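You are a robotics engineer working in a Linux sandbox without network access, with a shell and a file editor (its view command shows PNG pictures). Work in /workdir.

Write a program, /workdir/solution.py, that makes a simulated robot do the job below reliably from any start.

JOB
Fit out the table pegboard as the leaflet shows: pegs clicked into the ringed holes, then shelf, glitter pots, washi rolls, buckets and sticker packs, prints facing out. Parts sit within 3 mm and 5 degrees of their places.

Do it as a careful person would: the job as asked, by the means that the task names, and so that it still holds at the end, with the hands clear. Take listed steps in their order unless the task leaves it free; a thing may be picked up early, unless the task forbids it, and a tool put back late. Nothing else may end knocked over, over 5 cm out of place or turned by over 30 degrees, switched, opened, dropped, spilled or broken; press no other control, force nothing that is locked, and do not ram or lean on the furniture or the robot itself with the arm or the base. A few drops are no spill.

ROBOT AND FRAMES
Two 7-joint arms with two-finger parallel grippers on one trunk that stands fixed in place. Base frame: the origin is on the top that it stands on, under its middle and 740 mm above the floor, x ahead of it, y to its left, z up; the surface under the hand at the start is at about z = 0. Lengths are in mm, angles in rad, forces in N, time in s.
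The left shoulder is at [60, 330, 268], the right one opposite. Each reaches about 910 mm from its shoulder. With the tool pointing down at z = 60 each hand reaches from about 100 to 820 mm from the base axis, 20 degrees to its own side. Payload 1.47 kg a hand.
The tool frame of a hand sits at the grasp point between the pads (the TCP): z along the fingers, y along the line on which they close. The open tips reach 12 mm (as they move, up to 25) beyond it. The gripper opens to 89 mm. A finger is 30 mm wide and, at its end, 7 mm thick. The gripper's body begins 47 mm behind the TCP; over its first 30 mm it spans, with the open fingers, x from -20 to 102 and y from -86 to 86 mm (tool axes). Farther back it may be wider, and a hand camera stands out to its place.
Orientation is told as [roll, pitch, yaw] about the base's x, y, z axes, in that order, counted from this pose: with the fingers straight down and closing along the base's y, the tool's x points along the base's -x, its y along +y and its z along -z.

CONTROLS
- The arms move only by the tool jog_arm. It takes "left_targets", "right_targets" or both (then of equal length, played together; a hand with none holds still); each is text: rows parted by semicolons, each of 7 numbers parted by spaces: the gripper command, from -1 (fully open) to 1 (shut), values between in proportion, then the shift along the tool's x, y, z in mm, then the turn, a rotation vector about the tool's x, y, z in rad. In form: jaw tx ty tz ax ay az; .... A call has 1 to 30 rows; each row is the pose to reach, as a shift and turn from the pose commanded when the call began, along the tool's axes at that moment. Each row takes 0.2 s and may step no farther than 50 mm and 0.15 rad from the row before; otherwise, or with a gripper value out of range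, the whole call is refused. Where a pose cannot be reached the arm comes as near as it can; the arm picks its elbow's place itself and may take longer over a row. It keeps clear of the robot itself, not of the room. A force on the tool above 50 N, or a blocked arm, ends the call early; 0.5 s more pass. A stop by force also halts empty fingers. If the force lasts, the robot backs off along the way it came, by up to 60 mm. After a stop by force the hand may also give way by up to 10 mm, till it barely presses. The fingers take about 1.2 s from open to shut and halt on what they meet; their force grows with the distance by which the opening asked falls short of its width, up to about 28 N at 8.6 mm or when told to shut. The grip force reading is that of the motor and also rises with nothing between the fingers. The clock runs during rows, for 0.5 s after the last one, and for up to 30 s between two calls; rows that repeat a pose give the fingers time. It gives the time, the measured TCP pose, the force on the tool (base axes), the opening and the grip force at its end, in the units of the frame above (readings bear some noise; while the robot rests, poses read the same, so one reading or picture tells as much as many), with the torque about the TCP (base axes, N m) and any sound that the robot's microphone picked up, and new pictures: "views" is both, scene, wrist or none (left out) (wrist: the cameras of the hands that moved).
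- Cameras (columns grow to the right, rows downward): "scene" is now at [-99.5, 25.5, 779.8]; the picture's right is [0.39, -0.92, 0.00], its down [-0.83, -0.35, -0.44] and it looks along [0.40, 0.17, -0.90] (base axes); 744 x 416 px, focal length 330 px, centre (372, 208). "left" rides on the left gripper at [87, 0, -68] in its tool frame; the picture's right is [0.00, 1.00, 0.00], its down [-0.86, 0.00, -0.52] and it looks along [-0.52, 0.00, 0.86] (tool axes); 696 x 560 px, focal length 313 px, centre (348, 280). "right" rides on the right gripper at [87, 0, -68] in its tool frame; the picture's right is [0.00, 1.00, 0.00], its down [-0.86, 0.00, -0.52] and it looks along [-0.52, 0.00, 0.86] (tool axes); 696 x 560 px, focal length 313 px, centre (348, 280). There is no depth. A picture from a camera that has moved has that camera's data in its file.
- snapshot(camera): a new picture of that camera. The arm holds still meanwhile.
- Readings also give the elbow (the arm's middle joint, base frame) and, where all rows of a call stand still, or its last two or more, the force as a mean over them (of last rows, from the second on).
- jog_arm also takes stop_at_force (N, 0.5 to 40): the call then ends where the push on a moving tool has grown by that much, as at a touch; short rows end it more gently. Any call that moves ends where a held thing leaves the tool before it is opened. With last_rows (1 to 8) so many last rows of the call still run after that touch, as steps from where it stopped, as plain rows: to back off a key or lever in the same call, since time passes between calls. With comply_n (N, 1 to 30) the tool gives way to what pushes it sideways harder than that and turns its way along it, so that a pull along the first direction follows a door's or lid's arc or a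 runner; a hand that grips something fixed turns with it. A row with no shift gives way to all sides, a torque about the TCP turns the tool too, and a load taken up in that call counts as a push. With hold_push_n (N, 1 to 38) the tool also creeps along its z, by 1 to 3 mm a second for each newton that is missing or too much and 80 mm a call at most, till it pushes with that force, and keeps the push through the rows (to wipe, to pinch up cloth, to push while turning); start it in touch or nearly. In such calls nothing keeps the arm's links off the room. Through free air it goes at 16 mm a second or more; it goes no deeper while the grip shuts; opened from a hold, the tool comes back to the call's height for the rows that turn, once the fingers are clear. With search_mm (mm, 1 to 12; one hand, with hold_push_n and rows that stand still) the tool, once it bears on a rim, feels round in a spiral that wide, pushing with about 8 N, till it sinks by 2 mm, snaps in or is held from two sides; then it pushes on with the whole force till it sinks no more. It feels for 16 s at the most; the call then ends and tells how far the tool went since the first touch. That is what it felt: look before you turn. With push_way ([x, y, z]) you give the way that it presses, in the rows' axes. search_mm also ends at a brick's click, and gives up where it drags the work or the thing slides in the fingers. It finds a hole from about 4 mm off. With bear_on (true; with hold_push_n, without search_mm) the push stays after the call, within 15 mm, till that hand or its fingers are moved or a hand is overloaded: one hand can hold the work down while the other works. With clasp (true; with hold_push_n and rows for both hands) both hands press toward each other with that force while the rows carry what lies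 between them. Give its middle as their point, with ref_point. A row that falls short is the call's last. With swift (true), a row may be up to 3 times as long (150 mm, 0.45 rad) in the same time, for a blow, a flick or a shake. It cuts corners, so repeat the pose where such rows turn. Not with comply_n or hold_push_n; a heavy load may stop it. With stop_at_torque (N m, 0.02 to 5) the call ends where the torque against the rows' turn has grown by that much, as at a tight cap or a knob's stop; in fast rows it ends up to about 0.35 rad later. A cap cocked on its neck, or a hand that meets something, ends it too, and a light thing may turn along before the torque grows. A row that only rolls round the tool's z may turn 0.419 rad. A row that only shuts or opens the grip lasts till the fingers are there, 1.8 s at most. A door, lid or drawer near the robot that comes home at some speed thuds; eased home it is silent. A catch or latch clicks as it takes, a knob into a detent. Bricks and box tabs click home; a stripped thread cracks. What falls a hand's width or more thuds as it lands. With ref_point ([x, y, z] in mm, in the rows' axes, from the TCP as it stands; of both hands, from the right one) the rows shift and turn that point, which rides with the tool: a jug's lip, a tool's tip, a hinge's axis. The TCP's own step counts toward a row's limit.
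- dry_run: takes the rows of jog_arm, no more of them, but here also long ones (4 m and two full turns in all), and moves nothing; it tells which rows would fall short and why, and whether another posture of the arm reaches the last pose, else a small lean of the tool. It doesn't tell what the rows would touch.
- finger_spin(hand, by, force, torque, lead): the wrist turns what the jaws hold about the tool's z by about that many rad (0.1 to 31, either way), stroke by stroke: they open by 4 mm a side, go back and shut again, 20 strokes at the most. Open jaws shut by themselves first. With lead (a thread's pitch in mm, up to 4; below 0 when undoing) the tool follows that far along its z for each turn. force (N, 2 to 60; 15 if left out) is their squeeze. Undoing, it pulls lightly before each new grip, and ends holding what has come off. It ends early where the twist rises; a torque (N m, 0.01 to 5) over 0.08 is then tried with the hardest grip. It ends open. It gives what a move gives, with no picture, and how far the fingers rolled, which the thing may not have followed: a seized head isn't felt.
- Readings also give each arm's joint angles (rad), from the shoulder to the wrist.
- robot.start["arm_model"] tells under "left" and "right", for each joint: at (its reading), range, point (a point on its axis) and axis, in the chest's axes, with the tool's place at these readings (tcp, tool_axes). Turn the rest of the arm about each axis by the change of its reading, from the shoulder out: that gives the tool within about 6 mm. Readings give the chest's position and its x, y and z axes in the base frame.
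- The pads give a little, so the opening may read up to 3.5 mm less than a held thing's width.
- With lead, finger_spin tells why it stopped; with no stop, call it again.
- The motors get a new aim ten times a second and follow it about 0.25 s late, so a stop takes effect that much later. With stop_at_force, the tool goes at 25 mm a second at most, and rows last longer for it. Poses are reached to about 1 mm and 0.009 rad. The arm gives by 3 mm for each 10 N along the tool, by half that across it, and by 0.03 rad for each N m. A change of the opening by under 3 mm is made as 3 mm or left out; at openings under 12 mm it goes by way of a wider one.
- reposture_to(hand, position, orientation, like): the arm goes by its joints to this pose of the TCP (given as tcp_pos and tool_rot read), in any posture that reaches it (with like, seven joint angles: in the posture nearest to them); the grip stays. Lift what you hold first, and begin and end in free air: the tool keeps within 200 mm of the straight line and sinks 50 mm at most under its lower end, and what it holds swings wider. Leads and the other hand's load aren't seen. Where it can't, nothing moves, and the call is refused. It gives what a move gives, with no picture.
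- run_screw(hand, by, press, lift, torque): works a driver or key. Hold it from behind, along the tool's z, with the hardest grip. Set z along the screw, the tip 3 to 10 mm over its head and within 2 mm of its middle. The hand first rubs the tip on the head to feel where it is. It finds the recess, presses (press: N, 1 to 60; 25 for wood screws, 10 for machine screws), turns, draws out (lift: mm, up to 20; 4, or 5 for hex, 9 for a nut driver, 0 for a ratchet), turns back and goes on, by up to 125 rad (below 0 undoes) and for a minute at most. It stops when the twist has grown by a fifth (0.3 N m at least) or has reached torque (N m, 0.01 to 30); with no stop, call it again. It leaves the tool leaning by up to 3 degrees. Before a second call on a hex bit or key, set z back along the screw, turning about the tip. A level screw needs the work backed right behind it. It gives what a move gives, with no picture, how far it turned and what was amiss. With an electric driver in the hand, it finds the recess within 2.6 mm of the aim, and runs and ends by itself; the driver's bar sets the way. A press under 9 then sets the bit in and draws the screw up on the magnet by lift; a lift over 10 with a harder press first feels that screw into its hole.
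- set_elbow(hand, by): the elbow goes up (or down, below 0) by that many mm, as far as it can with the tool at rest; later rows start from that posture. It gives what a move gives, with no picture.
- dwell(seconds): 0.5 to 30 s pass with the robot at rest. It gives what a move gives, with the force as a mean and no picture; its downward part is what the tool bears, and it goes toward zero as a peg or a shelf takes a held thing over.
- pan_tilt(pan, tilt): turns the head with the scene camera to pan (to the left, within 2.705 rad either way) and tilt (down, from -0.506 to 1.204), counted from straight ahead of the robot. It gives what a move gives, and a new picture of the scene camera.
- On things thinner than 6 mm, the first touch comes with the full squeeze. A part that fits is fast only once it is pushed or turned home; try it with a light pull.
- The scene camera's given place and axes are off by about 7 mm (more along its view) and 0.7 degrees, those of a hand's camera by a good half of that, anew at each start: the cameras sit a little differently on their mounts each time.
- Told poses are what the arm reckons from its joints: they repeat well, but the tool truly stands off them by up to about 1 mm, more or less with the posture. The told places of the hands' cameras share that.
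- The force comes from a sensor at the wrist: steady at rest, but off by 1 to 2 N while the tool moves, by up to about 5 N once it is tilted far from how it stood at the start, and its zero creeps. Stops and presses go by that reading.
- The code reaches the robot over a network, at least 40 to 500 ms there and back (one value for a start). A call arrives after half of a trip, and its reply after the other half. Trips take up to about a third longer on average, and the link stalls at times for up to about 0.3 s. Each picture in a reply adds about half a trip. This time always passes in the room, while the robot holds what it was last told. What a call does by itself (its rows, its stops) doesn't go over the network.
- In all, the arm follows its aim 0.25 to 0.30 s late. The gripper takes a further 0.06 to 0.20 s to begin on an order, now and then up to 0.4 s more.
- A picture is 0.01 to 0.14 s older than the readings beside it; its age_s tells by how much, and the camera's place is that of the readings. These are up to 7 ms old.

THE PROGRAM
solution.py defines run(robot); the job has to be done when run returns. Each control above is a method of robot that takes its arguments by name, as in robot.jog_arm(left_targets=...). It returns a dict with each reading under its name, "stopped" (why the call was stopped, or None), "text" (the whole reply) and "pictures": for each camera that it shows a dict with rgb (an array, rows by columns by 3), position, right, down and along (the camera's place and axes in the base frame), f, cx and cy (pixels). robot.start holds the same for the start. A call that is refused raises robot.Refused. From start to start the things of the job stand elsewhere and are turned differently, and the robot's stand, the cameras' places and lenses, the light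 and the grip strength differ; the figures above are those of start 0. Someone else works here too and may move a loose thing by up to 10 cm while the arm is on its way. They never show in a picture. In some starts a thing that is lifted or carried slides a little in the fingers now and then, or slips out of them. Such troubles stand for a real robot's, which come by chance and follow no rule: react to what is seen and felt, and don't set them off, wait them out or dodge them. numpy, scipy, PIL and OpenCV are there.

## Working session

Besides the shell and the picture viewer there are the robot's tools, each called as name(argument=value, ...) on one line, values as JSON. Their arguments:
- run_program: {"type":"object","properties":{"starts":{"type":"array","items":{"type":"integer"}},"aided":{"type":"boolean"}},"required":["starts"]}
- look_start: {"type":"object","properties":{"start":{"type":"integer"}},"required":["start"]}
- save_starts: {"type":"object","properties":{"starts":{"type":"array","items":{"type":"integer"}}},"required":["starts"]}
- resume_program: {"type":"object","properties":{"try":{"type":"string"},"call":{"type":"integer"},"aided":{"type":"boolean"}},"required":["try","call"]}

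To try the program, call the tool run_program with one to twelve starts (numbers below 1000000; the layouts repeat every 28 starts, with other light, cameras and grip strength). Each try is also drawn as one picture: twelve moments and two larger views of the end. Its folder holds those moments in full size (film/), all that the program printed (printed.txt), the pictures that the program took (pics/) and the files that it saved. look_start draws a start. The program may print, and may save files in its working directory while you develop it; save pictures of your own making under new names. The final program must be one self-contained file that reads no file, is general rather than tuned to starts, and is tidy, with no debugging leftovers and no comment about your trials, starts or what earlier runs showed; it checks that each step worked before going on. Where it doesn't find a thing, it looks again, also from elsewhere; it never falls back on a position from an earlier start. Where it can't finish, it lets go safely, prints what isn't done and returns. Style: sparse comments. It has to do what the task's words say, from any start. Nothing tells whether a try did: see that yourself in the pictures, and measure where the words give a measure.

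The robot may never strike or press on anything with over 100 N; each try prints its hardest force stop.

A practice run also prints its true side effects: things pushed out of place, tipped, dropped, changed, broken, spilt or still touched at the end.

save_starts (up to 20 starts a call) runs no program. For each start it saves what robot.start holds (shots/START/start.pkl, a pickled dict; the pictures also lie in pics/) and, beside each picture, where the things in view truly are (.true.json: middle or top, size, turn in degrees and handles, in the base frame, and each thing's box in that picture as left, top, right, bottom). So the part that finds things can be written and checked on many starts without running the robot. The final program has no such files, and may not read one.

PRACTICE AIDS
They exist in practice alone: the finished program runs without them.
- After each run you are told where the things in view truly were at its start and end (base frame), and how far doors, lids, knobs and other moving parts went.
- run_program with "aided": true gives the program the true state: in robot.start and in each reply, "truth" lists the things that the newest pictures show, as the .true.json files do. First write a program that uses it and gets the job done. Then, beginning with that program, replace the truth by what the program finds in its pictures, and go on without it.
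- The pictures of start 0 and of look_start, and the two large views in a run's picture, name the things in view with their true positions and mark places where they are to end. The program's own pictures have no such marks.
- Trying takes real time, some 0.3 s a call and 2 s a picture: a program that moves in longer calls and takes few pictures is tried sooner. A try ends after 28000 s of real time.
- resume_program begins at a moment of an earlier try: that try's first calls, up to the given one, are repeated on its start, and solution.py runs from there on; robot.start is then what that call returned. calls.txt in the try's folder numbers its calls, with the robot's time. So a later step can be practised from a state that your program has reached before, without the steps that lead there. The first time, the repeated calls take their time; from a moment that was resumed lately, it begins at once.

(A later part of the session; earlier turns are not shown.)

run_program(starts=[290,291,292,293,294,295,296,297,298,299], aided=false)

```text
start 290: the program ran to its end; ended at 1959 s after 892 calls; force stops 0; side effects: none; picture: runs/036_start290/film.png
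truly, at the start (base frame, mm): pot shelf middle [233.0, 624.0, 15.0], turned -64.0 degrees; gold glitter pot middle [458.0, 436.0, 28.0], turned 87.0 degrees; pink glitter pot middle [306.0, 486.0, 28.0], turned -115.0 degrees; blue glitter pot middle [398.0, 439.0, 28.0], turned 87.0 degrees; black dotted washi roll middle [136.0, -160.0, 8.0], turned -45.0 degrees; pink dotted washi roll middle [237.0, 42.0, 14.0], turned -152.0 degrees; teal dotted washi roll middle [124.0, 59.0, 8.0], turned 129.0 degrees; teal mini bucket middle [386.0, -106.0, 54.0], turned -152.0 degrees; red mini bucket middle [350.0, 31.0, 54.0], turned -23.0 degrees; star sticker pack middle [445.0, -95.0, 53.0], turned -90.0 degrees; dot sticker pack middle [445.0, 15.0, 53.0], turned -90.0 degrees; beech peg middle [373.0, 606.0, 49.0], turned 86.0 degrees; beech peg middle [370.0, 561.0, 49.0], turned 86.0 degrees; beech peg middle [367.0, 516.0, 49.0], turned 86.0 degrees; beech peg middle [417.0, 603.0, 49.0], turned 86.0 degrees; beech peg middle [415.0, 559.0, 49.0], turned 86.0 degrees
truly, at the end (base frame, mm): pot shelf middle [543.0, 370.0, 248.0], turned -90.0 degrees; gold glitter pot middle [544.0, 429.0, 272.0], turned 133.0 degrees; pink glitter pot middle [543.0, 370.0, 272.0], turned -26.0 degrees; blue glitter pot middle [542.0, 309.0, 272.0], turned -165.0 degrees; black dotted washi roll middle [543.0, 439.0, 91.0], turned -92.0 degrees; pink dotted washi roll middle [542.0, 371.0, 91.0], turned 91.0 degrees; teal dotted washi roll middle [543.0, 298.0, 90.0], turned 92.0 degrees; teal mini bucket middle [530.0, 160.0, 130.0], turned -90.0 degrees; red mini bucket middle [529.0, 20.0, 130.0], turned -90.0 degrees; star sticker pack middle [546.0, 160.0, 274.0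], turned -89.0 degrees; dot sticker pack middle [544.0, 20.0, 275.0], turned -89.0 degrees; beech peg middle [551.0, 300.0, 100.0], turned -90.0 degrees; beech peg middle [551.0, 370.0, 100.0], turned -90.0 degrees; beech peg middle [551.0, 440.0, 100.0], turned 90.0 degrees; beech peg middle [551.0, 440.0, 239.0], turned 90.0 degrees; beech peg middle [551.0, 20.0, 169.0], turned -91.0 degrees

start 291: the program ran to its end; ended at 1790 s after 765 calls; force stops 0; side effects: none; picture: runs/036_start291/film.png
truly, at the start (base frame, mm): pot shelf middle [194.0, 515.0, 15.0], turned 27.0 degrees; gold glitter pot middle [441.0, 459.0, 28.0], turned -153.0 degrees; pink glitter pot middle [355.0, 407.0, 28.0], turned 70.0 degrees; blue glitter pot middle [402.0, 421.0, 28.0], turned 103.0 degrees; black dotted washi roll middle [257.0, -118.0, 14.0], turned 90.0 degrees; pink dotted washi roll middle [99.0, -57.0, 8.0], turned -179.0 degrees; teal dotted washi roll middle [127.0, 67.0, 8.0], turned -135.0 degrees; teal mini bucket middle [325.0, -92.0, 54.0], turned -177.0 degrees; red mini bucket middle [360.0, -19.0, 54.0], turned -95.0 degrees; star sticker pack middle [445.0, -95.0, 53.0], turned -90.0 degrees; dot sticker pack middle [445.0, 15.0, 53.0], turned -90.0 degrees; beech peg middle [331.0, 574.0, 49.0], turned 103.0 degrees; beech peg middle [341.0, 530.0, 49.0], turned 103.0 degrees; beech peg middle [352.0, 486.0, 49.0], turned 103.0 degrees; beech peg middle [375.0, 584.0, 49.0], turned 103.0 degrees; beech peg middle [385.0, 540.0, 49.0], turned 103.0 degrees
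truly, at the end (base frame, mm): pot shelf middle [543.0, 370.0, 248.0], turned 90.0 degrees; gold glitter pot middle [544.0, 430.0, 273.0], turned -64.0 degrees; pink glitter pot middle [543.0, 370.0, 273.0], turned -107.0 degrees; blue glitter pot middle [544.0, 311.0, 273.0], turned -151.0 degrees; black dotted washi roll middle [543.0, 439.0, 90.0], turned -88.0 degrees; pink dotted washi roll middle [542.0, 369.0, 91.0], turned -90.0 degrees; teal dotted washi roll middle [543.0, 299.0, 90.0], turned -90.0 degrees; teal mini bucket middle [532.0, 160.0, 131.0], turned 89.0 degrees; red mini bucket middle [531.0, 20.0, 131.0], turned -89.0 degrees; star sticker pack middle [546.0, 161.0, 274.0], turned -90.0 degrees; dot sticker pack middle [545.0, 21.0, 275.0], turned -90.0 degrees; beech peg middle [551.0, 300.0, 100.0], turned -90.0 degrees; beech peg middle [551.0, 370.0, 100.0], turned 92.0 degrees; beech peg middle [551.0, 440.0, 100.0], turned 90.0 degrees; beech peg middle [551.0, 440.0, 239.0], turned 89.0 degrees; beech peg middle [551.0, 20.0, 170.0], turned -92.0 degrees

start 292: the program ran to its end; ended at 1942 s after 784 calls; force stops 0; side effects: none; picture: runs/036_start292/film.png
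truly, at the start (base frame, mm): pot shelf middle [216.0, 356.0, 16.0], turned 82.0 degrees; gold glitter pot middle [413.0, 342.0, 28.0], turned -97.0 degrees; pink glitter pot middle [299.0, 469.0, 28.0], turned 159.0 degrees; blue glitter pot middle [497.0, 260.0, 22.0], turned 25.0 degrees; black dotted washi roll middle [80.0, -157.0, 8.0], turned -118.0 degrees; pink dotted washi roll middle [260.0, -106.0, 14.0], turned 121.0 degrees; teal dotted washi roll middle [110.0, -49.0, 8.0], turned -118.0 degrees; teal mini bucket middle [347.0, -158.0, 54.0], turned 150.0 degrees; red mini bucket middle [357.0, -59.0, 54.0], turned 151.0 degrees; star sticker pack middle [445.0, -195.0, 53.0], turned -90.0 degrees; dot sticker pack middle [445.0, -85.0, 53.0], turned -90.0 degrees; beech peg middle [350.0, 497.0, 49.0], turned 79.0 degrees; beech peg middle [341.0, 452.0, 49.0], turned 79.0 degrees; beech peg middle [332.0, 408.0, 49.0], turned 79.0 degrees; beech peg middle [394.0, 488.0, 49.0], turned 79.0 degrees; beech peg middle [385.0, 444.0, 49.0], turned 79.0 degrees
truly, at the end (base frame, mm): pot shelf middle [543.0, 270.0, 248.0], turned 90.0 degrees; gold glitter pot middle [542.0, 330.0, 273.0], turned -6.0 degrees; pink glitter pot middle [543.0, 270.0, 273.0], turned -4.0 degrees; blue glitter pot middle [543.0, 210.0, 273.0], turned 12.0 degrees; black dotted washi roll middle [543.0, 340.0, 90.0], turned 89.0 degrees; pink dotted washi roll middle [543.0, 270.0, 91.0], turned -89.0 degrees; teal dotted washi roll middle [542.0, 200.0, 91.0], turned -90.0 degrees; teal mini bucket middle [530.0, 58.0, 130.0], turned 89.0 degrees; red mini bucket middle [531.0, -80.0, 130.0], turned -90.0 degrees; star sticker pack middle [546.0, 60.0, 274.0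], turned -90.0 degrees; dot sticker pack middle [546.0, -79.0, 275.0], turned -90.0 degrees; beech peg middle [551.0, 200.0, 100.0], turned -90.0 degrees; beech peg middle [551.0, 270.0, 100.0], turned -90.0 degrees; beech peg middle [550.0, 340.0, 100.0], turned 91.0 degrees; beech peg middle [550.0, 340.0, 239.0], turned -93.0 degrees; beech peg middle [551.0, -80.0, 169.0], turned 90.0 degrees

start 293: the program ran to its end; ended at 2209 s after 971 calls; force stops 0; side effects: none; picture: runs/036_start293/film.png
truly, at the start (base frame, mm): pot shelf middle [169.0, 464.0, 15.0], turned -27.0 degrees; gold glitter pot middle [458.0, 425.0, 28.0], turned 90.0 degrees; pink glitter pot middle [306.0, 426.0, 28.0], turned -41.0 degrees; blue glitter pot middle [386.0, 412.0, 28.0], turned 112.0 degrees; black dotted washi roll middle [182.0, 26.0, 8.0], turned -82.0 degrees; pink dotted washi roll middle [110.0, -19.0, 8.0], turned -54.0 degrees; teal dotted washi roll middle [257.0, -40.0, 14.0], turned 90.0 degrees; teal mini bucket middle [322.0, -97.0, 54.0], turned 93.0 degrees; red mini bucket middle [313.0, 58.0, 54.0], turned 136.0 degrees; star sticker pack middle [445.0, -95.0, 53.0], turned -90.0 degrees; dot sticker pack middle [439.0, 15.0, 54.0], turned -90.0 degrees; beech peg middle [364.0, 590.0, 49.0], turned 90.0 degrees; beech peg middle [363.0, 545.0, 49.0], turned 90.0 degrees; beech peg middle [363.0, 500.0, 49.0], turned 90.0 degrees; beech peg middle [409.0, 590.0, 49.0], turned 90.0 degrees; beech peg middle [408.0, 545.0, 49.0], turned 90.0 degrees
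truly, at the end (base frame, mm): pot shelf middle [544.0, 370.0, 248.0], turned -90.0 degrees; gold glitter pot middle [543.0, 430.0, 273.0], turned 165.0 degrees; pink glitter pot middle [543.0, 369.0, 273.0], turned 94.0 degrees; blue glitter pot middle [543.0, 310.0, 273.0], turned 110.0 degrees; black dotted washi roll middle [543.0, 441.0, 91.0], turned -89.0 degrees; pink dotted washi roll middle [545.0, 369.0, 90.0], turned 88.0 degrees; teal dotted washi roll middle [543.0, 300.0, 90.0], turned -92.0 degrees; teal mini bucket middle [531.0, 160.0, 130.0], turned 91.0 degrees; red mini bucket middle [531.0, 20.0, 131.0], turned 90.0 degrees; star sticker pack middle [544.0, 161.0, 274.0], turned -90.0 degrees; dot sticker pack middle [545.0, 21.0, 274.0], turned -90.0 degrees; beech peg middle [551.0, 300.0, 100.0], turned -89.0 degrees; beech peg middle [551.0, 370.0, 99.0], turned 93.0 degrees; beech peg middle [551.0, 440.0, 100.0], turned 93.0 degrees; beech peg middle [550.0, 440.0, 239.0], turned 91.0 degrees; beech peg middle [551.0, 21.0, 170.0], turned -91.0 degrees

start 294: the program ran to its end; ended at 1960 s after 860 calls; force stops 0; side effects: none; picture: runs/036_start294/film.png
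truly, at the start (base frame, mm): pot shelf middle [204.0, 292.0, 16.0], turned -105.0 degrees; gold glitter pot middle [438.0, 282.0, 28.0], turned -43.0 degrees; pink glitter pot middle [315.0, 281.0, 28.0], turned 43.0 degrees; blue glitter pot middle [419.0, 344.0, 28.0], turned 161.0 degrees; black dotted washi roll middle [266.0, -293.0, 14.0], turned 108.0 degrees; pink dotted washi roll middle [232.0, -181.0, 14.0], turned -102.0 degrees; teal dotted washi roll middle [85.0, -235.0, 8.0], turned 67.0 degrees; teal mini bucket middle [361.0, -233.0, 54.0], turned 115.0 degrees; red mini bucket middle [342.0, -88.0, 54.0], turned -76.0 degrees; star sticker pack middle [445.0, -245.0, 53.0], turned -90.0 degrees; dot sticker pack middle [445.0, -135.0, 53.0], turned -90.0 degrees; beech peg middle [320.0, 467.0, 49.0], turned 96.0 degrees; beech peg middle [325.0, 422.0, 49.0], turned 96.0 degrees; beech peg middle [329.0, 377.0, 49.0], turned 96.0 degrees; beech peg middle [365.0, 472.0, 49.0], turned 96.0 degrees; beech peg middle [369.0, 427.0, 49.0], turned 96.0 degrees
truly, at the end (base frame, mm): pot shelf middle [544.0, 219.0, 248.0], turned -91.0 degrees; gold glitter pot middle [544.0, 280.0, 273.0], turned -119.0 degrees; pink glitter pot middle [542.0, 219.0, 273.0], turned -90.0 degrees; blue glitter pot middle [542.0, 159.0, 273.0], turned 84.0 degrees; black dotted washi roll middle [542.0, 290.0, 91.0], turned -89.0 degrees; pink dotted washi roll middle [543.0, 220.0, 91.0], turned 90.0 degrees; teal dotted washi roll middle [543.0, 149.0, 91.0], turned -90.0 degrees; teal mini bucket middle [531.0, 10.0, 130.0], turned 90.0 degrees; red mini bucket middle [531.0, -130.0, 130.0], turned -91.0 degrees; star sticker pack middle [545.0, 9.0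, 274.0], turned -90.0 degrees; dot sticker pack middle [545.0, -130.0, 274.0], turned -90.0 degrees; beech peg middle [551.0, 150.0, 100.0], turned -91.0 degrees; beech peg middle [551.0, 220.0, 100.0], turned 97.0 degrees; beech peg middle [551.0, 290.0, 100.0], turned 90.0 degrees; beech peg middle [551.0, -130.0, 169.0], turned 90.0 degrees; beech peg middle [551.0, 10.0, 169.0], turned 90.0 degrees

start 295: the program ran to its end; ended at 1849 s after 790 calls; force stops 0; side effects: none; picture: runs/036_start295/film.png
truly, at the start (base frame, mm): pot shelf middle [253.0, 557.0, 16.0], turned 98.0 degrees; gold glitter pot middle [459.0, 400.0, 28.0], turned 78.0 degrees; pink glitter pot middle [307.0, 415.0, 28.0], turned -26.0 degrees; blue glitter pot middle [380.0, 457.0, 28.0], turned 167.0 degrees; black dotted washi roll middle [129.0, 3.0, 8.0], turned 140.0 degrees; pink dotted washi roll middle [277.0, 3.0, 14.0], turned -117.0 degrees; teal dotted washi roll middle [133.0, -116.0, 8.0], turned -113.0 degrees; teal mini bucket middle [348.0, -116.0, 54.0], turned -109.0 degrees; red mini bucket middle [371.0, 3.0, 54.0], turned 29.0 degrees; star sticker pack middle [445.0, -95.0, 53.0], turned -90.0 degrees; dot sticker pack middle [445.0, 15.0, 53.0], turned -90.0 degrees; beech peg middle [360.0, 590.0, 49.0], turned 90.0 degrees; beech peg middle [360.0, 545.0, 49.0], turned 90.0 degrees; beech peg middle [360.0, 500.0, 49.0], turned 90.0 degrees; beech peg middle [405.0, 590.0, 49.0], turned 90.0 degrees; beech peg middle [405.0, 545.0, 49.0], turned 90.0 degrees
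truly, at the end (base frame, mm): pot shelf middle [544.0, 370.0, 248.0], turned -90.0 degrees; gold glitter pot middle [544.0, 429.0, 273.0], turned 124.0 degrees; pink glitter pot middle [543.0, 370.0, 273.0], turned 75.0 degrees; blue glitter pot middle [543.0, 310.0, 273.0], turned -117.0 degrees; black dotted washi roll middle [543.0, 440.0, 91.0], turned -90.0 degrees; pink dotted washi roll middle [543.0, 369.0, 91.0], turned 89.0 degrees; teal dotted washi roll middle [543.0, 301.0, 91.0], turned 91.0 degrees; teal mini bucket middle [531.0, 160.0, 129.0], turned -90.0 degrees; red mini bucket middle [529.0, 21.0, 130.0], turned 90.0 degrees; star sticker pack middle [545.0, 161.0, 274.0], turned -91.0 degrees; dot sticker pack middle [546.0, 21.0, 274.0], turned -91.0 degrees; beech peg middle [551.0, 300.0, 100.0], turned -89.0 degrees; beech peg middle [551.0, 370.0, 100.0], turned -90.0 degrees; beech peg middle [551.0, 440.0, 100.0], turned 61.0 degrees; beech peg middle [551.0, 440.0, 239.0], turned 89.0 degrees; beech peg middle [551.0, 20.0, 169.0], turned 91.0 degrees

start 296: the program ran to its end; ended at 3280 s after 1292 calls; force stops 0; side effects: none; picture: runs/036_start296/film.png
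truly, at the start (base frame, mm): pot shelf middle [229.0, 492.0, 15.0], turned -151.0 degrees; gold glitter pot middle [436.0, 321.0, 28.0], turned -74.0 degrees; pink glitter pot middle [309.0, 349.0, 28.0], turned 47.0 degrees; blue glitter pot middle [383.0, 351.0, 28.0], turned 84.0 degrees; black dotted washi roll middle [86.0, -198.0, 8.0], turned 141.0 degrees; pink dotted washi roll middle [156.0, -79.0, 8.0], turned 5.0 degrees; teal dotted washi roll middle [252.0, -221.0, 14.0], turned 154.0 degrees; teal mini bucket middle [399.0, -113.0, 54.0], turned 90.0 degrees; red mini bucket middle [360.0, -31.0, 54.0], turned -62.0 degrees; star sticker pack middle [452.0, -183.0, 53.0], turned -89.0 degrees; dot sticker pack middle [450.0, -73.0, 53.0], turned -89.0 degrees; beech peg middle [366.0, 519.0, 49.0], turned 84.0 degrees; beech peg middle [361.0, 474.0, 49.0], turned 84.0 degrees; beech peg middle [356.0, 429.0, 49.0], turned 84.0 degrees; beech peg middle [410.0, 514.0, 49.0], turned 84.0 degrees; beech peg middle [405.0, 469.0, 49.0], turned 84.0 degrees
truly, at the end (base frame, mm): pot shelf middle [544.0, 270.0, 248.0], turned -90.0 degrees; gold glitter pot middle [543.0, 329.0, 273.0], turned -172.0 degrees; pink glitter pot middle [543.0, 270.0, 273.0], turned -117.0 degrees; blue glitter pot middle [544.0, 210.0, 273.0], turned -66.0 degrees; black dotted washi roll middle [542.0, 339.0, 90.0], turned -79.0 degrees; pink dotted washi roll middle [543.0, 270.0, 91.0], turned -91.0 degrees; teal dotted washi roll middle [543.0, 199.0, 91.0], turned 93.0 degrees; teal mini bucket middle [529.0, 61.0, 130.0], turned 90.0 degrees; red mini bucket middle [532.0, -81.0, 130.0], turned -89.0 degrees; star sticker pack middle [545.0, 59.0, 274.0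], turned -90.0 degrees; dot sticker pack middle [440.0, -75.0, 54.0], turned -85.0 degrees; beech peg middle [551.0, 200.0, 100.0], turned -91.0 degrees; beech peg middle [551.0, 270.0, 100.0], turned -90.0 degrees; beech peg middle [551.0, 340.0, 100.0], turned 91.0 degrees; beech peg middle [551.0, -80.0, 169.0], turned 91.0 degrees; beech peg middle [551.0, 60.0, 169.0], turned 96.0 degrees
Not done: dot pack (the hands can't get at it).

start 297: the program ran to its end; ended at 2017 s after 847 calls; force stops 0; side effects: none; picture: runs/036_start297/film.png
truly, at the start (base frame, mm): pot shelf middle [82.0, 502.0, 12.0], turned 63.0 degrees; gold glitter pot middle [377.0, 552.0, 28.0], turned -73.0 degrees; pink glitter pot middle [500.0, 651.0, 22.0], turned 80.0 degrees; blue glitter pot middle [304.0, 584.0, 28.0], turned -91.0 degrees; black dotted washi roll middle [115.0, 141.0, 8.0], turned -176.0 degrees; pink dotted washi roll middle [159.0, 73.0, 8.0], turned 177.0 degrees; teal dotted washi roll middle [264.0, -40.0, 14.0], turned -169.0 degrees; teal mini bucket middle [382.0, -30.0, 54.0], turned 2.0 degrees; red mini bucket middle [356.0, 100.0, 54.0], turned -113.0 degrees; star sticker pack middle [445.0, 5.0, 53.0], turned -90.0 degrees; dot sticker pack middle [445.0, 115.0, 53.0], turned -90.0 degrees; beech peg middle [360.0, 690.0, 49.0], turned 90.0 degrees; beech peg middle [360.0, 645.0, 49.0], turned 90.0 degrees; beech peg middle [360.0, 600.0, 49.0], turned 90.0 degrees; beech peg middle [405.0, 690.0, 49.0], turned 90.0 degrees; beech peg middle [405.0, 645.0, 49.0], turned 90.0 degrees
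truly, at the end (base frame, mm): pot shelf middle [543.0, 470.0, 248.0], turned 90.0 degrees; gold glitter pot middle [544.0, 530.0, 273.0], turned 18.0 degrees; pink glitter pot middle [543.0, 470.0, 273.0], turned 66.0 degrees; blue glitter pot middle [543.0, 410.0, 273.0], turned -47.0 degrees; black dotted washi roll middle [542.0, 540.0, 90.0], turned -88.0 degrees; pink dotted washi roll middle [543.0, 470.0, 91.0], turned -89.0 degrees; teal dotted washi roll middle [543.0, 399.0, 90.0], turned 94.0 degrees; teal mini bucket middle [531.0, 260.0, 130.0], turned -89.0 degrees; red mini bucket middle [531.0, 120.0, 130.0], turned -91.0 degrees; star sticker pack middle [545.0, 259.0, 275.0], turned -90.0 degrees; dot sticker pack middle [545.0, 120.0, 274.0], turned -90.0 degrees; beech peg middle [551.0, 400.0, 100.0], turned -90.0 degrees; beech peg middle [551.0, 470.0, 100.0], turned -90.0 degrees; beech peg middle [551.0, 540.0, 100.0], turned 89.0 degrees; beech peg middle [551.0, 540.0, 239.0], turned -96.0 degrees; beech peg middle [551.0, 120.0, 169.0], turned 90.0 degrees

start 298: the program ran to its end; ended at 1568 s after 736 calls; force stops 0; side effects: none; picture: runs/036_start298/film.png
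truly, at the start (base frame, mm): pot shelf middle [158.0, 67.0, 16.0], turned -10.0 degrees; gold glitter pot middle [367.0, 38.0, 28.0], turned 78.0 degrees; pink glitter pot middle [253.0, 152.0, 28.0], turned -126.0 degrees; blue glitter pot middle [304.0, 64.0, 28.0], turned 172.0 degrees; black dotted washi roll middle [208.0, -398.0, 14.0], turned -112.0 degrees; pink dotted washi roll middle [207.0, -312.0, 14.0], turned 90.0 degrees; teal mini bucket middle [332.0, -434.0, 54.0], turned 130.0 degrees; red mini bucket middle [315.0, -302.0, 54.0], turned -12.0 degrees; star sticker pack middle [395.0, -445.0, 53.0], turned -90.0 degrees; dot sticker pack middle [395.0, -335.0, 53.0], turned -90.0 degrees; beech peg middle [308.0, 219.0, 49.0], turned 78.0 degrees; beech peg middle [299.0, 175.0, 49.0], turned 78.0 degrees; beech peg middle [289.0, 131.0, 49.0], turned 78.0 degrees; beech peg middle [352.0, 210.0, 49.0], turned 78.0 degrees; beech peg middle [343.0, 166.0, 49.0], turned 78.0 degrees; beech peg middle [333.0, 122.0, 49.0], turned 78.0 degrees
truly, at the end (base frame, mm): pot shelf middle [494.0, 20.0, 248.0], turned 90.0 degrees; gold glitter pot middle [494.0, 81.0, 272.0], turned 95.0 degrees; pink glitter pot middle [494.0, 21.0, 272.0], turned 70.0 degrees; blue glitter pot middle [494.0, -39.0, 272.0], turned 171.0 degrees; black dotted washi roll middle [492.0, 89.0, 91.0], turned 90.0 degrees; pink dotted washi roll middle [493.0, 20.0, 90.0], turned 89.0 degrees; teal dotted washi roll middle [492.0, -50.0, 91.0], turned 91.0 degrees; teal mini bucket middle [481.0, -190.0, 131.0], turned 89.0 degrees; red mini bucket middle [481.0, -331.0, 131.0], turned 91.0 degrees; star sticker pack middle [495.0, -189.0, 274.0], turned -89.0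 degrees; dot sticker pack middle [495.0, -330.0, 275.0], turned -90.0 degrees; beech peg middle [501.0, -50.0, 100.0], turned 91.0 degrees; beech peg middle [501.0, 20.0, 100.0], turned 90.0 degrees; beech peg middle [501.0, 90.0, 100.0], turned 91.0 degrees; beech peg middle [501.0, 90.0, 239.0], turned -98.0 degrees; beech peg middle [501.0, -330.0, 170.0], turned -90.0 degrees

start 299: the program ran to its end; ended at 2424 s after 1085 calls; force stops 1, the hardest at 50 N; side effects: none; picture: runs/036_start299/film.png
truly, at the start (base frame, mm): pot shelf middle [143.0, 607.0, 15.0], turned 56.0 degrees; gold glitter pot middle [401.0, 583.0, 28.0], turned 43.0 degrees; pink glitter pot middle [288.0, 576.0, 28.0], turned -17.0 degrees; blue glitter pot middle [346.0, 557.0, 28.0], turned 94.0 degrees; black dotted washi roll middle [62.0, 140.0, 8.0], turned 99.0 degrees; pink dotted washi roll middle [209.0, 166.0, 14.0], turned -99.0 degrees; teal dotted washi roll middle [92.0, 210.0, 8.0], turned 86.0 degrees; teal mini bucket middle [329.0, 39.0, 54.0], turned 165.0 degrees; red mini bucket middle [279.0, 219.0, 54.0], turned -72.0 degrees; star sticker pack middle [401.0, 75.0, 53.0], turned -90.0 degrees; dot sticker pack middle [401.0, 185.0, 53.0], turned -90.0 degrees; beech peg middle [301.0, 720.0, 49.0], turned 94.0 degrees; beech peg middle [304.0, 675.0, 49.0], turned 94.0 degrees; beech peg middle [307.0, 630.0, 49.0], turned 94.0 degrees; beech peg middle [346.0, 723.0, 49.0], turned 94.0 degrees; beech peg middle [349.0, 678.0, 49.0], turned 94.0 degrees
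truly, at the end (base frame, mm): pot shelf middle [493.0, 520.0, 248.0], turned -90.0 degrees; gold glitter pot middle [493.0, 580.0, 273.0], turned 88.0 degrees; pink glitter pot middle [492.0, 520.0, 273.0], turned 43.0 degrees; blue glitter pot middle [492.0, 461.0, 273.0], turned 153.0 degrees; black dotted washi roll middle [492.0, 590.0, 90.0], turned 89.0 degrees; pink dotted washi roll middle [492.0, 522.0, 91.0], turned 90.0 degrees; teal dotted washi roll middle [493.0, 451.0, 90.0], turned 89.0 degrees; teal mini bucket middle [480.0, 311.0, 131.0], turned 90.0 degrees; red mini bucket middle [482.0, 170.0, 130.0], turned -90.0 degrees; star sticker pack middle [495.0, 310.0, 274.0], turned -90.0 degrees; dot sticker pack middle [496.0, 170.0, 274.0], turned -90.0 degrees; beech peg middle [501.0, 450.0, 100.0], turned -90.0 degrees; beech peg middle [500.0, 521.0, 100.0], turned -91.0 degrees; beech peg middle [500.0, 590.0, 100.0], turned 90.0 degrees; beech peg middle [500.0, 591.0, 239.0], turned 91.0 degrees; beech peg middle [500.0, 170.0, 169.0], turned 90.0 degrees
```

```bash
cd /workdir; export OMP_NUM_THREADS=1; cat tmp/ends.py; timeout 200 python tmp/ends.py 036 290,291,292,293,294,295; ls runs/036_start296 runs/036_start296/pics | head -30; cat runs/036_start*/printed.txt
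```

```text
import sys,glob,cv2,numpy as np,json
run=sys.argv[1]; starts=sys.argv[2].split(',') if len(sys.argv)>2 else None
tiles=[]
for d in sorted(glob.glob(f'runs/{run}_start*')):
    s=d.split('start')[1]
    if starts and s not in starts: continue
    fs=sorted(glob.glob(d+'/pics/*.png')+glob.glob(d+'/pics/*.jpg'),key=lambda f:int(f.split('/')[-1].split('_')[0]))
    for f in (fs[-4],fs[-1]):
        im=cv2.imread(f); j=json.load(open(f.rsplit('.',1)[0]+'.json'))
        c=j.get('camera',j)
        r,dn=np.array(c['right']),np.array(c['down'])
        ang=np.degrees(np.arctan2(-r[2],-dn[2]))
        M=cv2.getRotationMatrix2D((348,215),-ang,1.15); M[:,2]+=(210-348,160-215)
        im=cv2.warpAffine(im,M,(420,320))
        cv2.putText(im,s,(4,18),0,0.6,(0,0,255),2); tiles.append(im)
while len(tiles)%4: tiles.append(tiles[0]*0)
cv2.imwrite('tmp/m0.png',np.vstack([np.hstack(tiles[i:i+4]) for i in range(0,len(tiles),4)]))
runs/036_start296:
calls.txt
film
film.png
pics
printed.txt
solution.py

runs/036_start296/pics:
000_left.json
000_left.png
000_right.json
000_right.png
000_scene.json
000_scene.png
008_right.json
008_right.png
016_right.json
016_right.png
020_right.json
020_right.png
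024_right.json
024_right.png
028_right.json
028_right.png
038_left.json
038_left.png
044_left.json
044_left.png
048_left.json
Not done: dot pack (the hands can't get at it).
```

View /workdir/runs/036_start296/film.png

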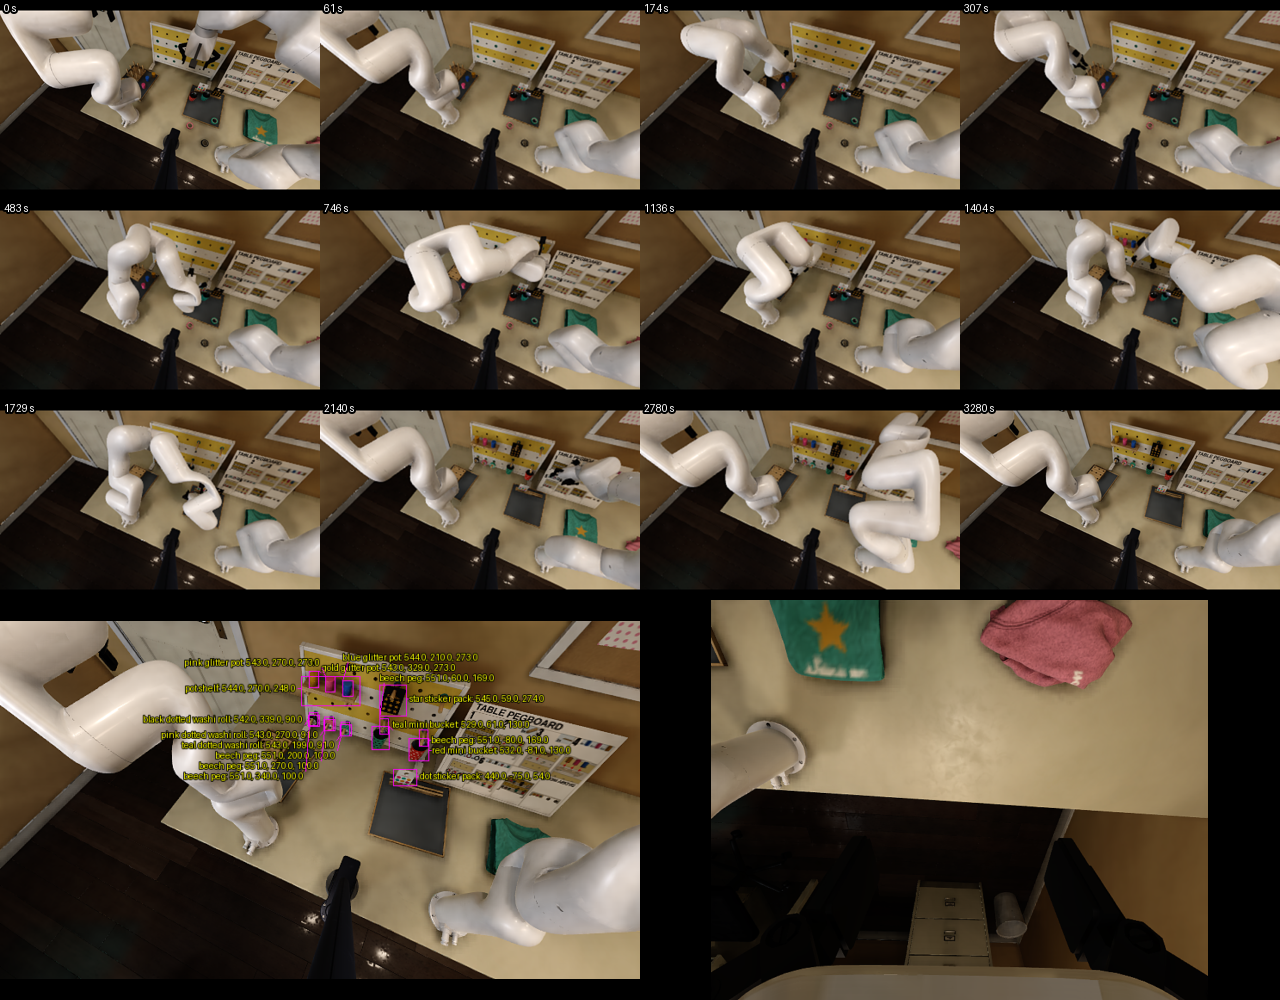

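```bash
cd /workdir && cp tmp/m0.png tmp/m_a.png; head -3 runs/036_start296/calls.txt; awk 'NR>780' runs/036_start296/calls.txt | awk '{printf "%s ", $0; if (NR%6==0) print ""}' | cut -c1-260 | head -100; ls runs/036_start296/pics/*.png | awk -F/ '{print $NF}' | sort -n | tail -70 | tr '\n' ' '
```

```text
1 3.9 s jog_arm
2 10.8 s jog_arm
3 17.8 s jog_arm
781 1898.9 s dwell 782 1899.2 s snapshot 783 1904.0 s jog_arm 784 1905.2 s jog_arm 785 1907.2 s jog_arm 786 1908.5 s jog_arm 
787 1909.7 s jog_arm 788 1911.0 s dwell 789 1911.3 s snapshot 790 1915.1 s jog_arm 791 1916.4 s dwell 792 1916.7 s snapshot 
793 1919.3 s jog_arm 794 1920.6 s jog_arm 795 1921.8 s jog_arm 796 1923.0 s jog_arm 797 1924.9 s jog_arm 798 1927.0 s jog_arm 
799 1928.3 s dwell 800 1929.5 s dwell 801 1929.8 s snapshot 802 1932.8 s jog_arm 803 1934.1 s dwell 804 1934.4 s snapshot 
805 1942.3 s jog_arm 806 1944.6 s reposture_to 807 1945.7 s jog_arm 808 1948.2 s jog_arm 809 1949.4 s reposture_to 810 1951.2 s jog_arm 
811 1952.5 s dwell 812 1952.8 s snapshot 813 1954.8 s jog_arm 814 1956.2 s dwell 815 1956.4 s snapshot 816 1958.5 s jog_arm 
817 1961.8 s jog_arm 818 1962.9 s reposture_to 819 1964.5 s jog_arm 820 1966.6 s jog_arm 821 1967.9 s dwell 822 1968.2 s snapshot 
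823 1972.7 s jog_arm 824 1974.0 s dwell 825 1974.2 s snapshot 826 1992.6 s jog_arm 827 1993.9 s dwell 828 1994.2 s snapshot 
829 1998.8 s jog_arm 830 2000.1 s dwell 831 2000.4 s snapshot 832 2007.0 s jog_arm 833 2008.3 s dwell 834 2008.6 s snapshot 
835 2015.8 s jog_arm 836 2018.0 s jog_arm 837 2019.3 s dwell 838 2019.7 s snapshot 839 2028.8 s jog_arm 840 2030.0 s dwell 
841 2030.3 s snapshot 842 2036.3 s jog_arm 843 2037.6 s dwell 844 2038.0 s snapshot 845 2048.0 s jog_arm 846 2049.3 s dwell 
847 2049.6 s snapshot 848 2067.6 s jog_arm 849 2068.8 s dwell 850 2069.1 s snapshot 851 2084.9 s dwell 852 2087.1 s jog_arm 
853 2091.7 s jog_arm 854 2093.0 s dwell 855 2093.3 s snapshot 856 2095.4 s jog_arm 857 2096.8 s dwell 858 2098.1 s dwell 
859 2098.4 s snapshot 860 2100.5 s jog_arm 861 2104.1 s jog_arm 862 2106.1 s jog_arm 863 2107.4 s dwell 864 2107.8 s snapshot 
865 2114.0 s jog_arm 866 2115.3 s dwell 867 2115.7 s snapshot 868 2139.9 s jog_arm 869 2141.2 s dwell 870 2141.5 s snapshot 
871 2148.9 s jog_arm 872 2150.0 s jog_arm 873 2151.3 s dwell 874 2151.6 s snapshot 875 2161.4 s jog_arm 876 2162.7 s dwell 
877 2163.0 s snapshot 878 2168.4 s jog_arm 879 2169.8 s dwell 880 2170.0 s snapshot 881 2179.6 s jog_arm 882 2181.1 s reposture_to 
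883 2184.0 s jog_arm 884 2185.1 s reposture_to 885 2189.1 s jog_arm 886 2190.3 s dwell 887 2190.7 s snapshot 888 2196.9 s jog_arm 
889 2199.4 s reposture_to 890 2201.4 s jog_arm 891 2202.7 s dwell 892 2203.0 s snapshot 893 2211.6 s jog_arm 894 2213.4 s reposture_to 
895 2214.6 s jog_arm 896 2215.8 s reposture_to 897 2217.1 s reposture_to 898 2218.4 s jog_arm 899 2219.4 s reposture_to 900 2220.7 s reposture_to 
901 2224.0 s jog_arm 902 2225.3 s reposture_to 903 2226.6 s dwell 904 2226.9 s snapshot 905 2242.3 s jog_arm 906 2244.3 s reposture_to 
907 2247.4 s jog_arm 908 2254.5 s jog_arm 909 2256.9 s jog_arm 910 2258.6 s jog_arm 911 2259.9 s dwell 912 2260.2 s snapshot 
913 2272.2 s jog_arm 914 2275.0 s jog_arm 915 2281.6 s jog_arm 916 2282.9 s dwell 917 2283.1 s snapshot 918 2290.3 s jog_arm 
919 2296.0 s jog_arm 920 2297.3 s dwell 921 2297.7 s snapshot 922 2305.2 s jog_arm 923 2306.5 s dwell 924 2306.8 s snapshot 
925 2318.8 s dwell 926 2321.4 s jog_arm 927 2328.0 s jog_arm 928 2329.3 s dwell 929 2329.6 s snapshot 930 2331.1 s jog_arm 
931 2332.4 s dwell 932 2332.7 s snapshot 933 2334.2 s jog_arm 934 2341.3 s jog_arm 935 2342.7 s jog_arm 936 2344.0 s dwell 
937 2344.3 s snapshot 938 2350.8 s jog_arm 939 2352.1 s dwell 940 2352.4 s snapshot 941 2375.1 s jog_arm 942 2376.4 s dwell 
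943 2376.7 s snapshot 944 2384.1 s jog_arm 945 2385.5 s jog_arm 946 2386.8 s dwell 947 2387.1 s snapshot 948 2395.3 s jog_arm 
949 2397.2 s reposture_to 950 2399.0 s jog_arm 951 2400.3 s dwell 952 2401.7 s dwell 953 2402.0 s snapshot 954 2407.6 s jog_arm 
955 2409.4 s reposture_to 956 2412.3 s jog_arm 957 2413.7 s reposture_to 958 2415.1 s dwell 959 2415.3 s snapshot 960 2422.6 s jog_arm 
961 2423.8 s reposture_to 962 2425.1 s jog_arm 963 2426.2 s reposture_to 964 2428.1 s jog_arm 965 2429.4 s dwell 966 2429.7 s snapshot 
967 2433.9 s jog_arm 968 2435.8 s reposture_to 969 2438.1 s jog_arm 970 2439.5 s reposture_to 971 2441.4 s jog_arm 972 2442.6 s reposture_to 
973 2444.5 s jog_arm 974 2445.9 s reposture_to 975 2447.6 s jog_arm 976 2448.9 s reposture_to 977 2450.6 s jog_arm 978 2451.8 s dwell 
979 2452.1 s snapshot 980 2462.5 s jog_arm 981 2464.2 s reposture_to 982 2468.5 s jog_arm 983 2469.8 s dwell 984 2470.1 s snapshot 
985 2488.0 s jog_arm 986 2489.3 s dwell 987 2489.6 s snapshot 988 2504.2 s dwell 989 2506.5 s jog_arm 990 2509.5 s jog_arm 
991 2510.8 s dwell 992 2511.1 s snapshot 993 2513.2 s jog_arm 994 2514.6 s dwell 995 2515.9 s dwell 996 2516.2 s snapshot 
997 2518.4 s jog_arm 998 2522.5 s jog_arm 999 2523.7 s jog_arm 1000 2525.3 s jog_arm 1001 2527.0 s jog_arm 1002 2528.8 s jog_arm 
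1003 2530.6 s dwell 1004 2537.2 s jog_arm 1005 2538.8 s reposture_to 1006 2540.4 s jog_arm 1007 2542.5 s jog_arm 1008 2543.8 s dwell 
1009 2544.1 s snapshot 1010 2547.9 s jog_arm 1011 2549.2 s dwell 1012 2549.5 s snapshot 1013 2564.3 s jog_arm 1014 2565.6 s dwell 
1015 2565.9 s snapshot 1016 2571.5 s jog_arm 1017 2573.1 s reposture_to 1018 2575.6 s jog_arm 1019 2576.9 s dwell 1020 2578.2 s dwell 
1021 2578.5 s snapshot 1022 2586.7 s jog_arm 1023 2588.7 s jog_arm 1024 2592.5 s jog_arm 1025 2594.5 s reposture_to 1026 2598.3 s jog_arm 
1027 2600.7 s reposture_to 1028 2608.0 s jog_arm 1029 2611.0 s jog_arm 1030 2612.2 s jog_arm 1031 2613.8 s reposture_to 1032 2617.7 s jog_arm 
1033 2619.0 s dwell 1034 2619.2 s snapshot 1035 2627.0 s jog_arm 1036 2632.8 s jog_arm 1037 2640.0 s jog_arm 1038 2642.0 s reposture_to 
1039 2643.3 s jog_arm 1040 2644.4 s reposture_to 1041 2645.7 s jog_arm 1042 2646.9 s reposture_to 1043 2648.2 s jog_arm 1044 2649.2 s reposture_to 
1045 2650.9 s jog_arm 1046 2652.1 s reposture_to 1047 2656.1 s jog_arm 1048 2657.4 s dwell 1049 2657.7 s snapshot 1050 2664.9 s jog_arm 
1051 2666.0 s reposture_to 1052 2667.2 s jog_arm 1053 2668.3 s reposture_to 1054 2669.7 s jog_arm 1055 2670.7 s reposture_to 1056 2672.8 s jog_arm 
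1057 2673.9 s reposture_to 1058 2675.1 s reposture_to 1059 2676.2 s reposture_to 1060 2677.3 s reposture_to 1061 2683.9 s jog_arm 1062 2685.4 s dwell 
1063 2685.7 s snapshot 1064 2703.5 s jog_arm 1065 2704.8 s dwell 1066 2705.1 s snapshot 1067 2712.5 s jog_arm 1068 2713.6 s jog_arm 
1069 2715.1 s reposture_to 1070 2716.3 s dwell 1071 2717.6 s dwell 1072 2717.9 s snapshot 1073 2726.5 s jog_arm 1074 2727.8 s dwell 
1075 2728.1 s snapshot 1076 2745.7 s jog_arm 1077 2751.2 s jog_arm 1078 2753.0 s reposture_to 1079 2755.6 s jog_arm 1080 2756.9 s dwell 
1081 2757.2 s snapshot 1082 2759.3 s jog_arm 1083 2760.7 s dwell 1084 2760.9 s snapshot 1085 2763.0 s jog_arm 1086 2767.6 s jog_arm 
1087 2768.9 s jog_arm 1088 2770.7 s jog_arm 1089 2772.4 s jog_arm 1090 2774.3 s jog_arm 1091 2776.1 s dwell 1092 2778.1 s jog_arm 
1093 2780.2 s jog_arm 1094 2781.5 s dwell 1095 2781.8 s snapshot 1096 2786.4 s jog_arm 1097 2787.7 s dwell 1098 2788.0 s snapshot 
1099 2811.2 s jog_arm 1100 2812.6 s dwell 1101 2812.9 s snapshot 1102 2820.3 s jog_arm 1103 2823.0 s jog_arm 1104 2824.6 s reposture_to 
1105 2826.6 s jog_arm 1106 2827.9 s dwell 1107 2828.3 s snapshot 1108 2835.8 s jog_arm 1109 2837.1 s reposture_to 1110 2838.7 s jog_arm 
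1111 2840.0 s reposture_to 1112 2841.6 s jog_arm 1113 2842.7 s reposture_to 1114 2844.0 s reposture_to 1115 2845.4 s jog_arm 1116 2846.4 s reposture_to 
1117 2847.7 s reposture_to 1118 2848.9 s jog_arm 1119 2850.1 s reposture_to 1120 2851.4 s jog_arm 1121 2852.5 s reposture_to 1122 2853.9 s jog_arm 
1123 2855.2 s reposture_to 1124 2856.7 s jog_arm 1125 2857.9 s reposture_to 1126 2859.3 s jog_arm 1127 2860.6 s reposture_to 1128 2862.1 s jog_arm 
1129 2863.3 s reposture_to 1130 2865.6 s jog_arm 1131 2866.7 s reposture_to 1132 2867.9 s reposture_to 1133 2869.1 s reposture_to 1134 2870.3 s reposture_to 
1135 2872.2 s jog_arm 1136 2873.4 s dwell 1137 2873.7 s snapshot 1138 2879.3 s jog_arm 1139 2881.0 s reposture_to 1140 2883.9 s jog_arm 
1141 2885.2 s dwell 1142 2885.5 s snapshot 1143 2893.5 s jog_arm 1144 2894.8 s dwell 1145 2895.1 s snapshot 1146 2902.4 s jog_arm 
1147 2904.1 s jog_arm 1148 2905.7 s reposture_to 1149 2907.0 s dwell 1150 2907.3 s snapshot 1151 2917.4 s jog_arm 1152 2918.7 s dwell 
1153 2919.0 s snapshot 1154 2936.4 s jog_arm 1155 2937.7 s dwell 1156 2938.0 s snapshot 1157 2949.5 s jog_arm 1158 2950.8 s dwell 
1159 2951.1 s snapshot 1160 2955.1 s jog_arm 1161 2956.4 s reposture_to 1162 2958.9 s jog_arm 1163 2960.2 s dwell 1164 2960.5 s snapshot 
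1165 2966.2 s jog_arm 1166 2970.4 s jog_arm 1167 2972.2 s jog_arm 1168 2973.5 s dwell 1169 2973.8 s snapshot 1170 2975.8 s jog_arm 
1171 2977.1 s dwell 1172 2978.3 s dwell 1173 2978.6 s snapshot 1174 2980.6 s jog_arm 1175 2985.2 s jog_arm 1176 2986.5 s jog_arm 
1177 2988.3 s jog_arm 1178 2990.1 s jog_arm 1179 2992.1 s jog_arm 1180 2993.8 s dwell 1181 2995.7 s jog_arm 1182 2996.9 s jog_arm 
1183 2998.1 s reposture_to 1184 2999.5 s jog_arm 1185 3000.6 s reposture_to 1186 3002.5 s jog_arm 1187 3004.6 s jog_arm 1188 3006.0 s dwell 
1189 3006.3 s snapshot 1190 3012.4 s jog_arm 1191 3013.8 s reposture_to 1192 3015.9 s jog_arm 1193 3017.1 s dwell 1194 3017.4 s snapshot 
1195 3039.1 s jog_arm 1196 3040.9 s reposture_to 1197 3042.2 s dwell 1198 3043.5 s dwell 1199 3043.8 s snapshot 1200 3048.2 s jog_arm 
1201 3050.2 s reposture_to 1202 3052.6 s jog_arm 1203 3054.0 s dwell 1204 3054.3 s snapshot 1205 3063.0 s jog_arm 1206 3064.3 s dwell 
1207 3064.6 s snapshot 1208 3084.4 s jog_arm 1209 3085.7 s dwell 1210 3086.0 s snapshot 1211 3088.2 s jog_arm 1212 3089.3 s reposture_to 
1213 3090.6 s jog_arm 1214 3091.6 s reposture_to 1215 3092.9 s jog_arm 1216 3093.9 s reposture_to 1217 3095.3 s jog_arm 1218 3096.3 s reposture_to 
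1219 3097.7 s jog_arm 1220 3098.7 s reposture_to 1221 3100.0 s jog_arm 1222 3101.1 s reposture_to 1223 3102.3 s jog_arm 1224 3103.4 s reposture_to 
1225 3105.2 s jog_arm 1226 3106.2 s reposture_to 1227 3107.7 s jog_arm 1228 3108.7 s reposture_to 1229 3115.7 s jog_arm 1230 3120.2 s jog_arm 
1231 3121.5 s dwell 1232 3121.8 s snapshot 1233 3129.9 s jog_arm 1234 3131.2 s dwell 1235 3131.5 s snapshot 1236 3138.9 s jog_arm 
1237 3139.9 s jog_arm 1238 3141.4 s reposture_to 1239 3142.7 s dwell 1240 3144.0 s dwell 1241 3144.3 s snapshot 1242 3153.0 s jog_arm 
1243 3154.2 s dwell 1244 3154.5 s snapshot 1245 3173.1 s jog_arm 1246 3174.4 s dwell 1247 3174.7 s snapshot 1248 3180.5 s jog_arm 
1249 3181.8 s dwell 1250 3182.0 s snapshot 1251 3189.8 s jog_arm 1252 3191.1 s dwell 1253 3191.4 s snapshot 1254 3204.8 s dwell 
1255 3209.9 s dwell 1256 3215.6 s jog_arm 1257 3222.6 s jog_arm 1258 3224.2 s jog_arm 1259 3225.5 s dwell 1260 3225.8 s snapshot 
1261 3232.9 s jog_arm 1262 3238.8 s jog_arm 1263 3240.1 s dwell 1264 3241.4 s dwell 1265 3241.7 s snapshot 1266 3247.4 s jog_arm 
1267 3248.7 s dwell 1268 3249.0 s snapshot 1269 3253.9 s jog_arm 1270 3255.2 s dwell 1271 3255.5 s snapshot 1272 3261.7 s dwell 
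1273 3266.6 s dwell 1274 3271.8 s dwell 1275 3278.7 s jog_arm 1276 3280.0 s jog_arm 
941_right.png 944_right.png 948_right.png 952_right.png 955_right.png 958_right.png 965_right.png 970_right.png 982_right.png 991_left.png 996_right.png 1000_right.png 1003_right.png 1008_right.png 1011_right.png 1016_right.png 1019_right.png 1023_right.png 1027_right.png 1033_right.png 1039_right.png 1046_right.png 1059_right.png 1064_right.png 1067_right.png 1073_right.png 1077_right.png 1090_right.png 1093_right.png 1096_right.png 1102_right.png 1115_left.png 1131_right.png 1145_right.png 1148_right.png 1154_right.png 1157_right.png 1163_right.png 1166_right.png 1178_right.png 1181_right.png 1184_right.png 1190_right.png 1220_right.png 1225_right.png 1228_right.png 1233_right.png 1236_right.png 1240_right.png 1243_right.png 1248_right.png 1253_right.png 1257_right.png 1273_right.png 1278_right.png 1283_right.png 1288_right.png 1291_right.png 1294_right.png 1317_right.png 1320_right.png 1326_right.png 1329_right.png 1332_right.png 1335_right.png 1338_right.png 1345_left.png 1350_left.png 1353_left.png 1357_left.png 
```

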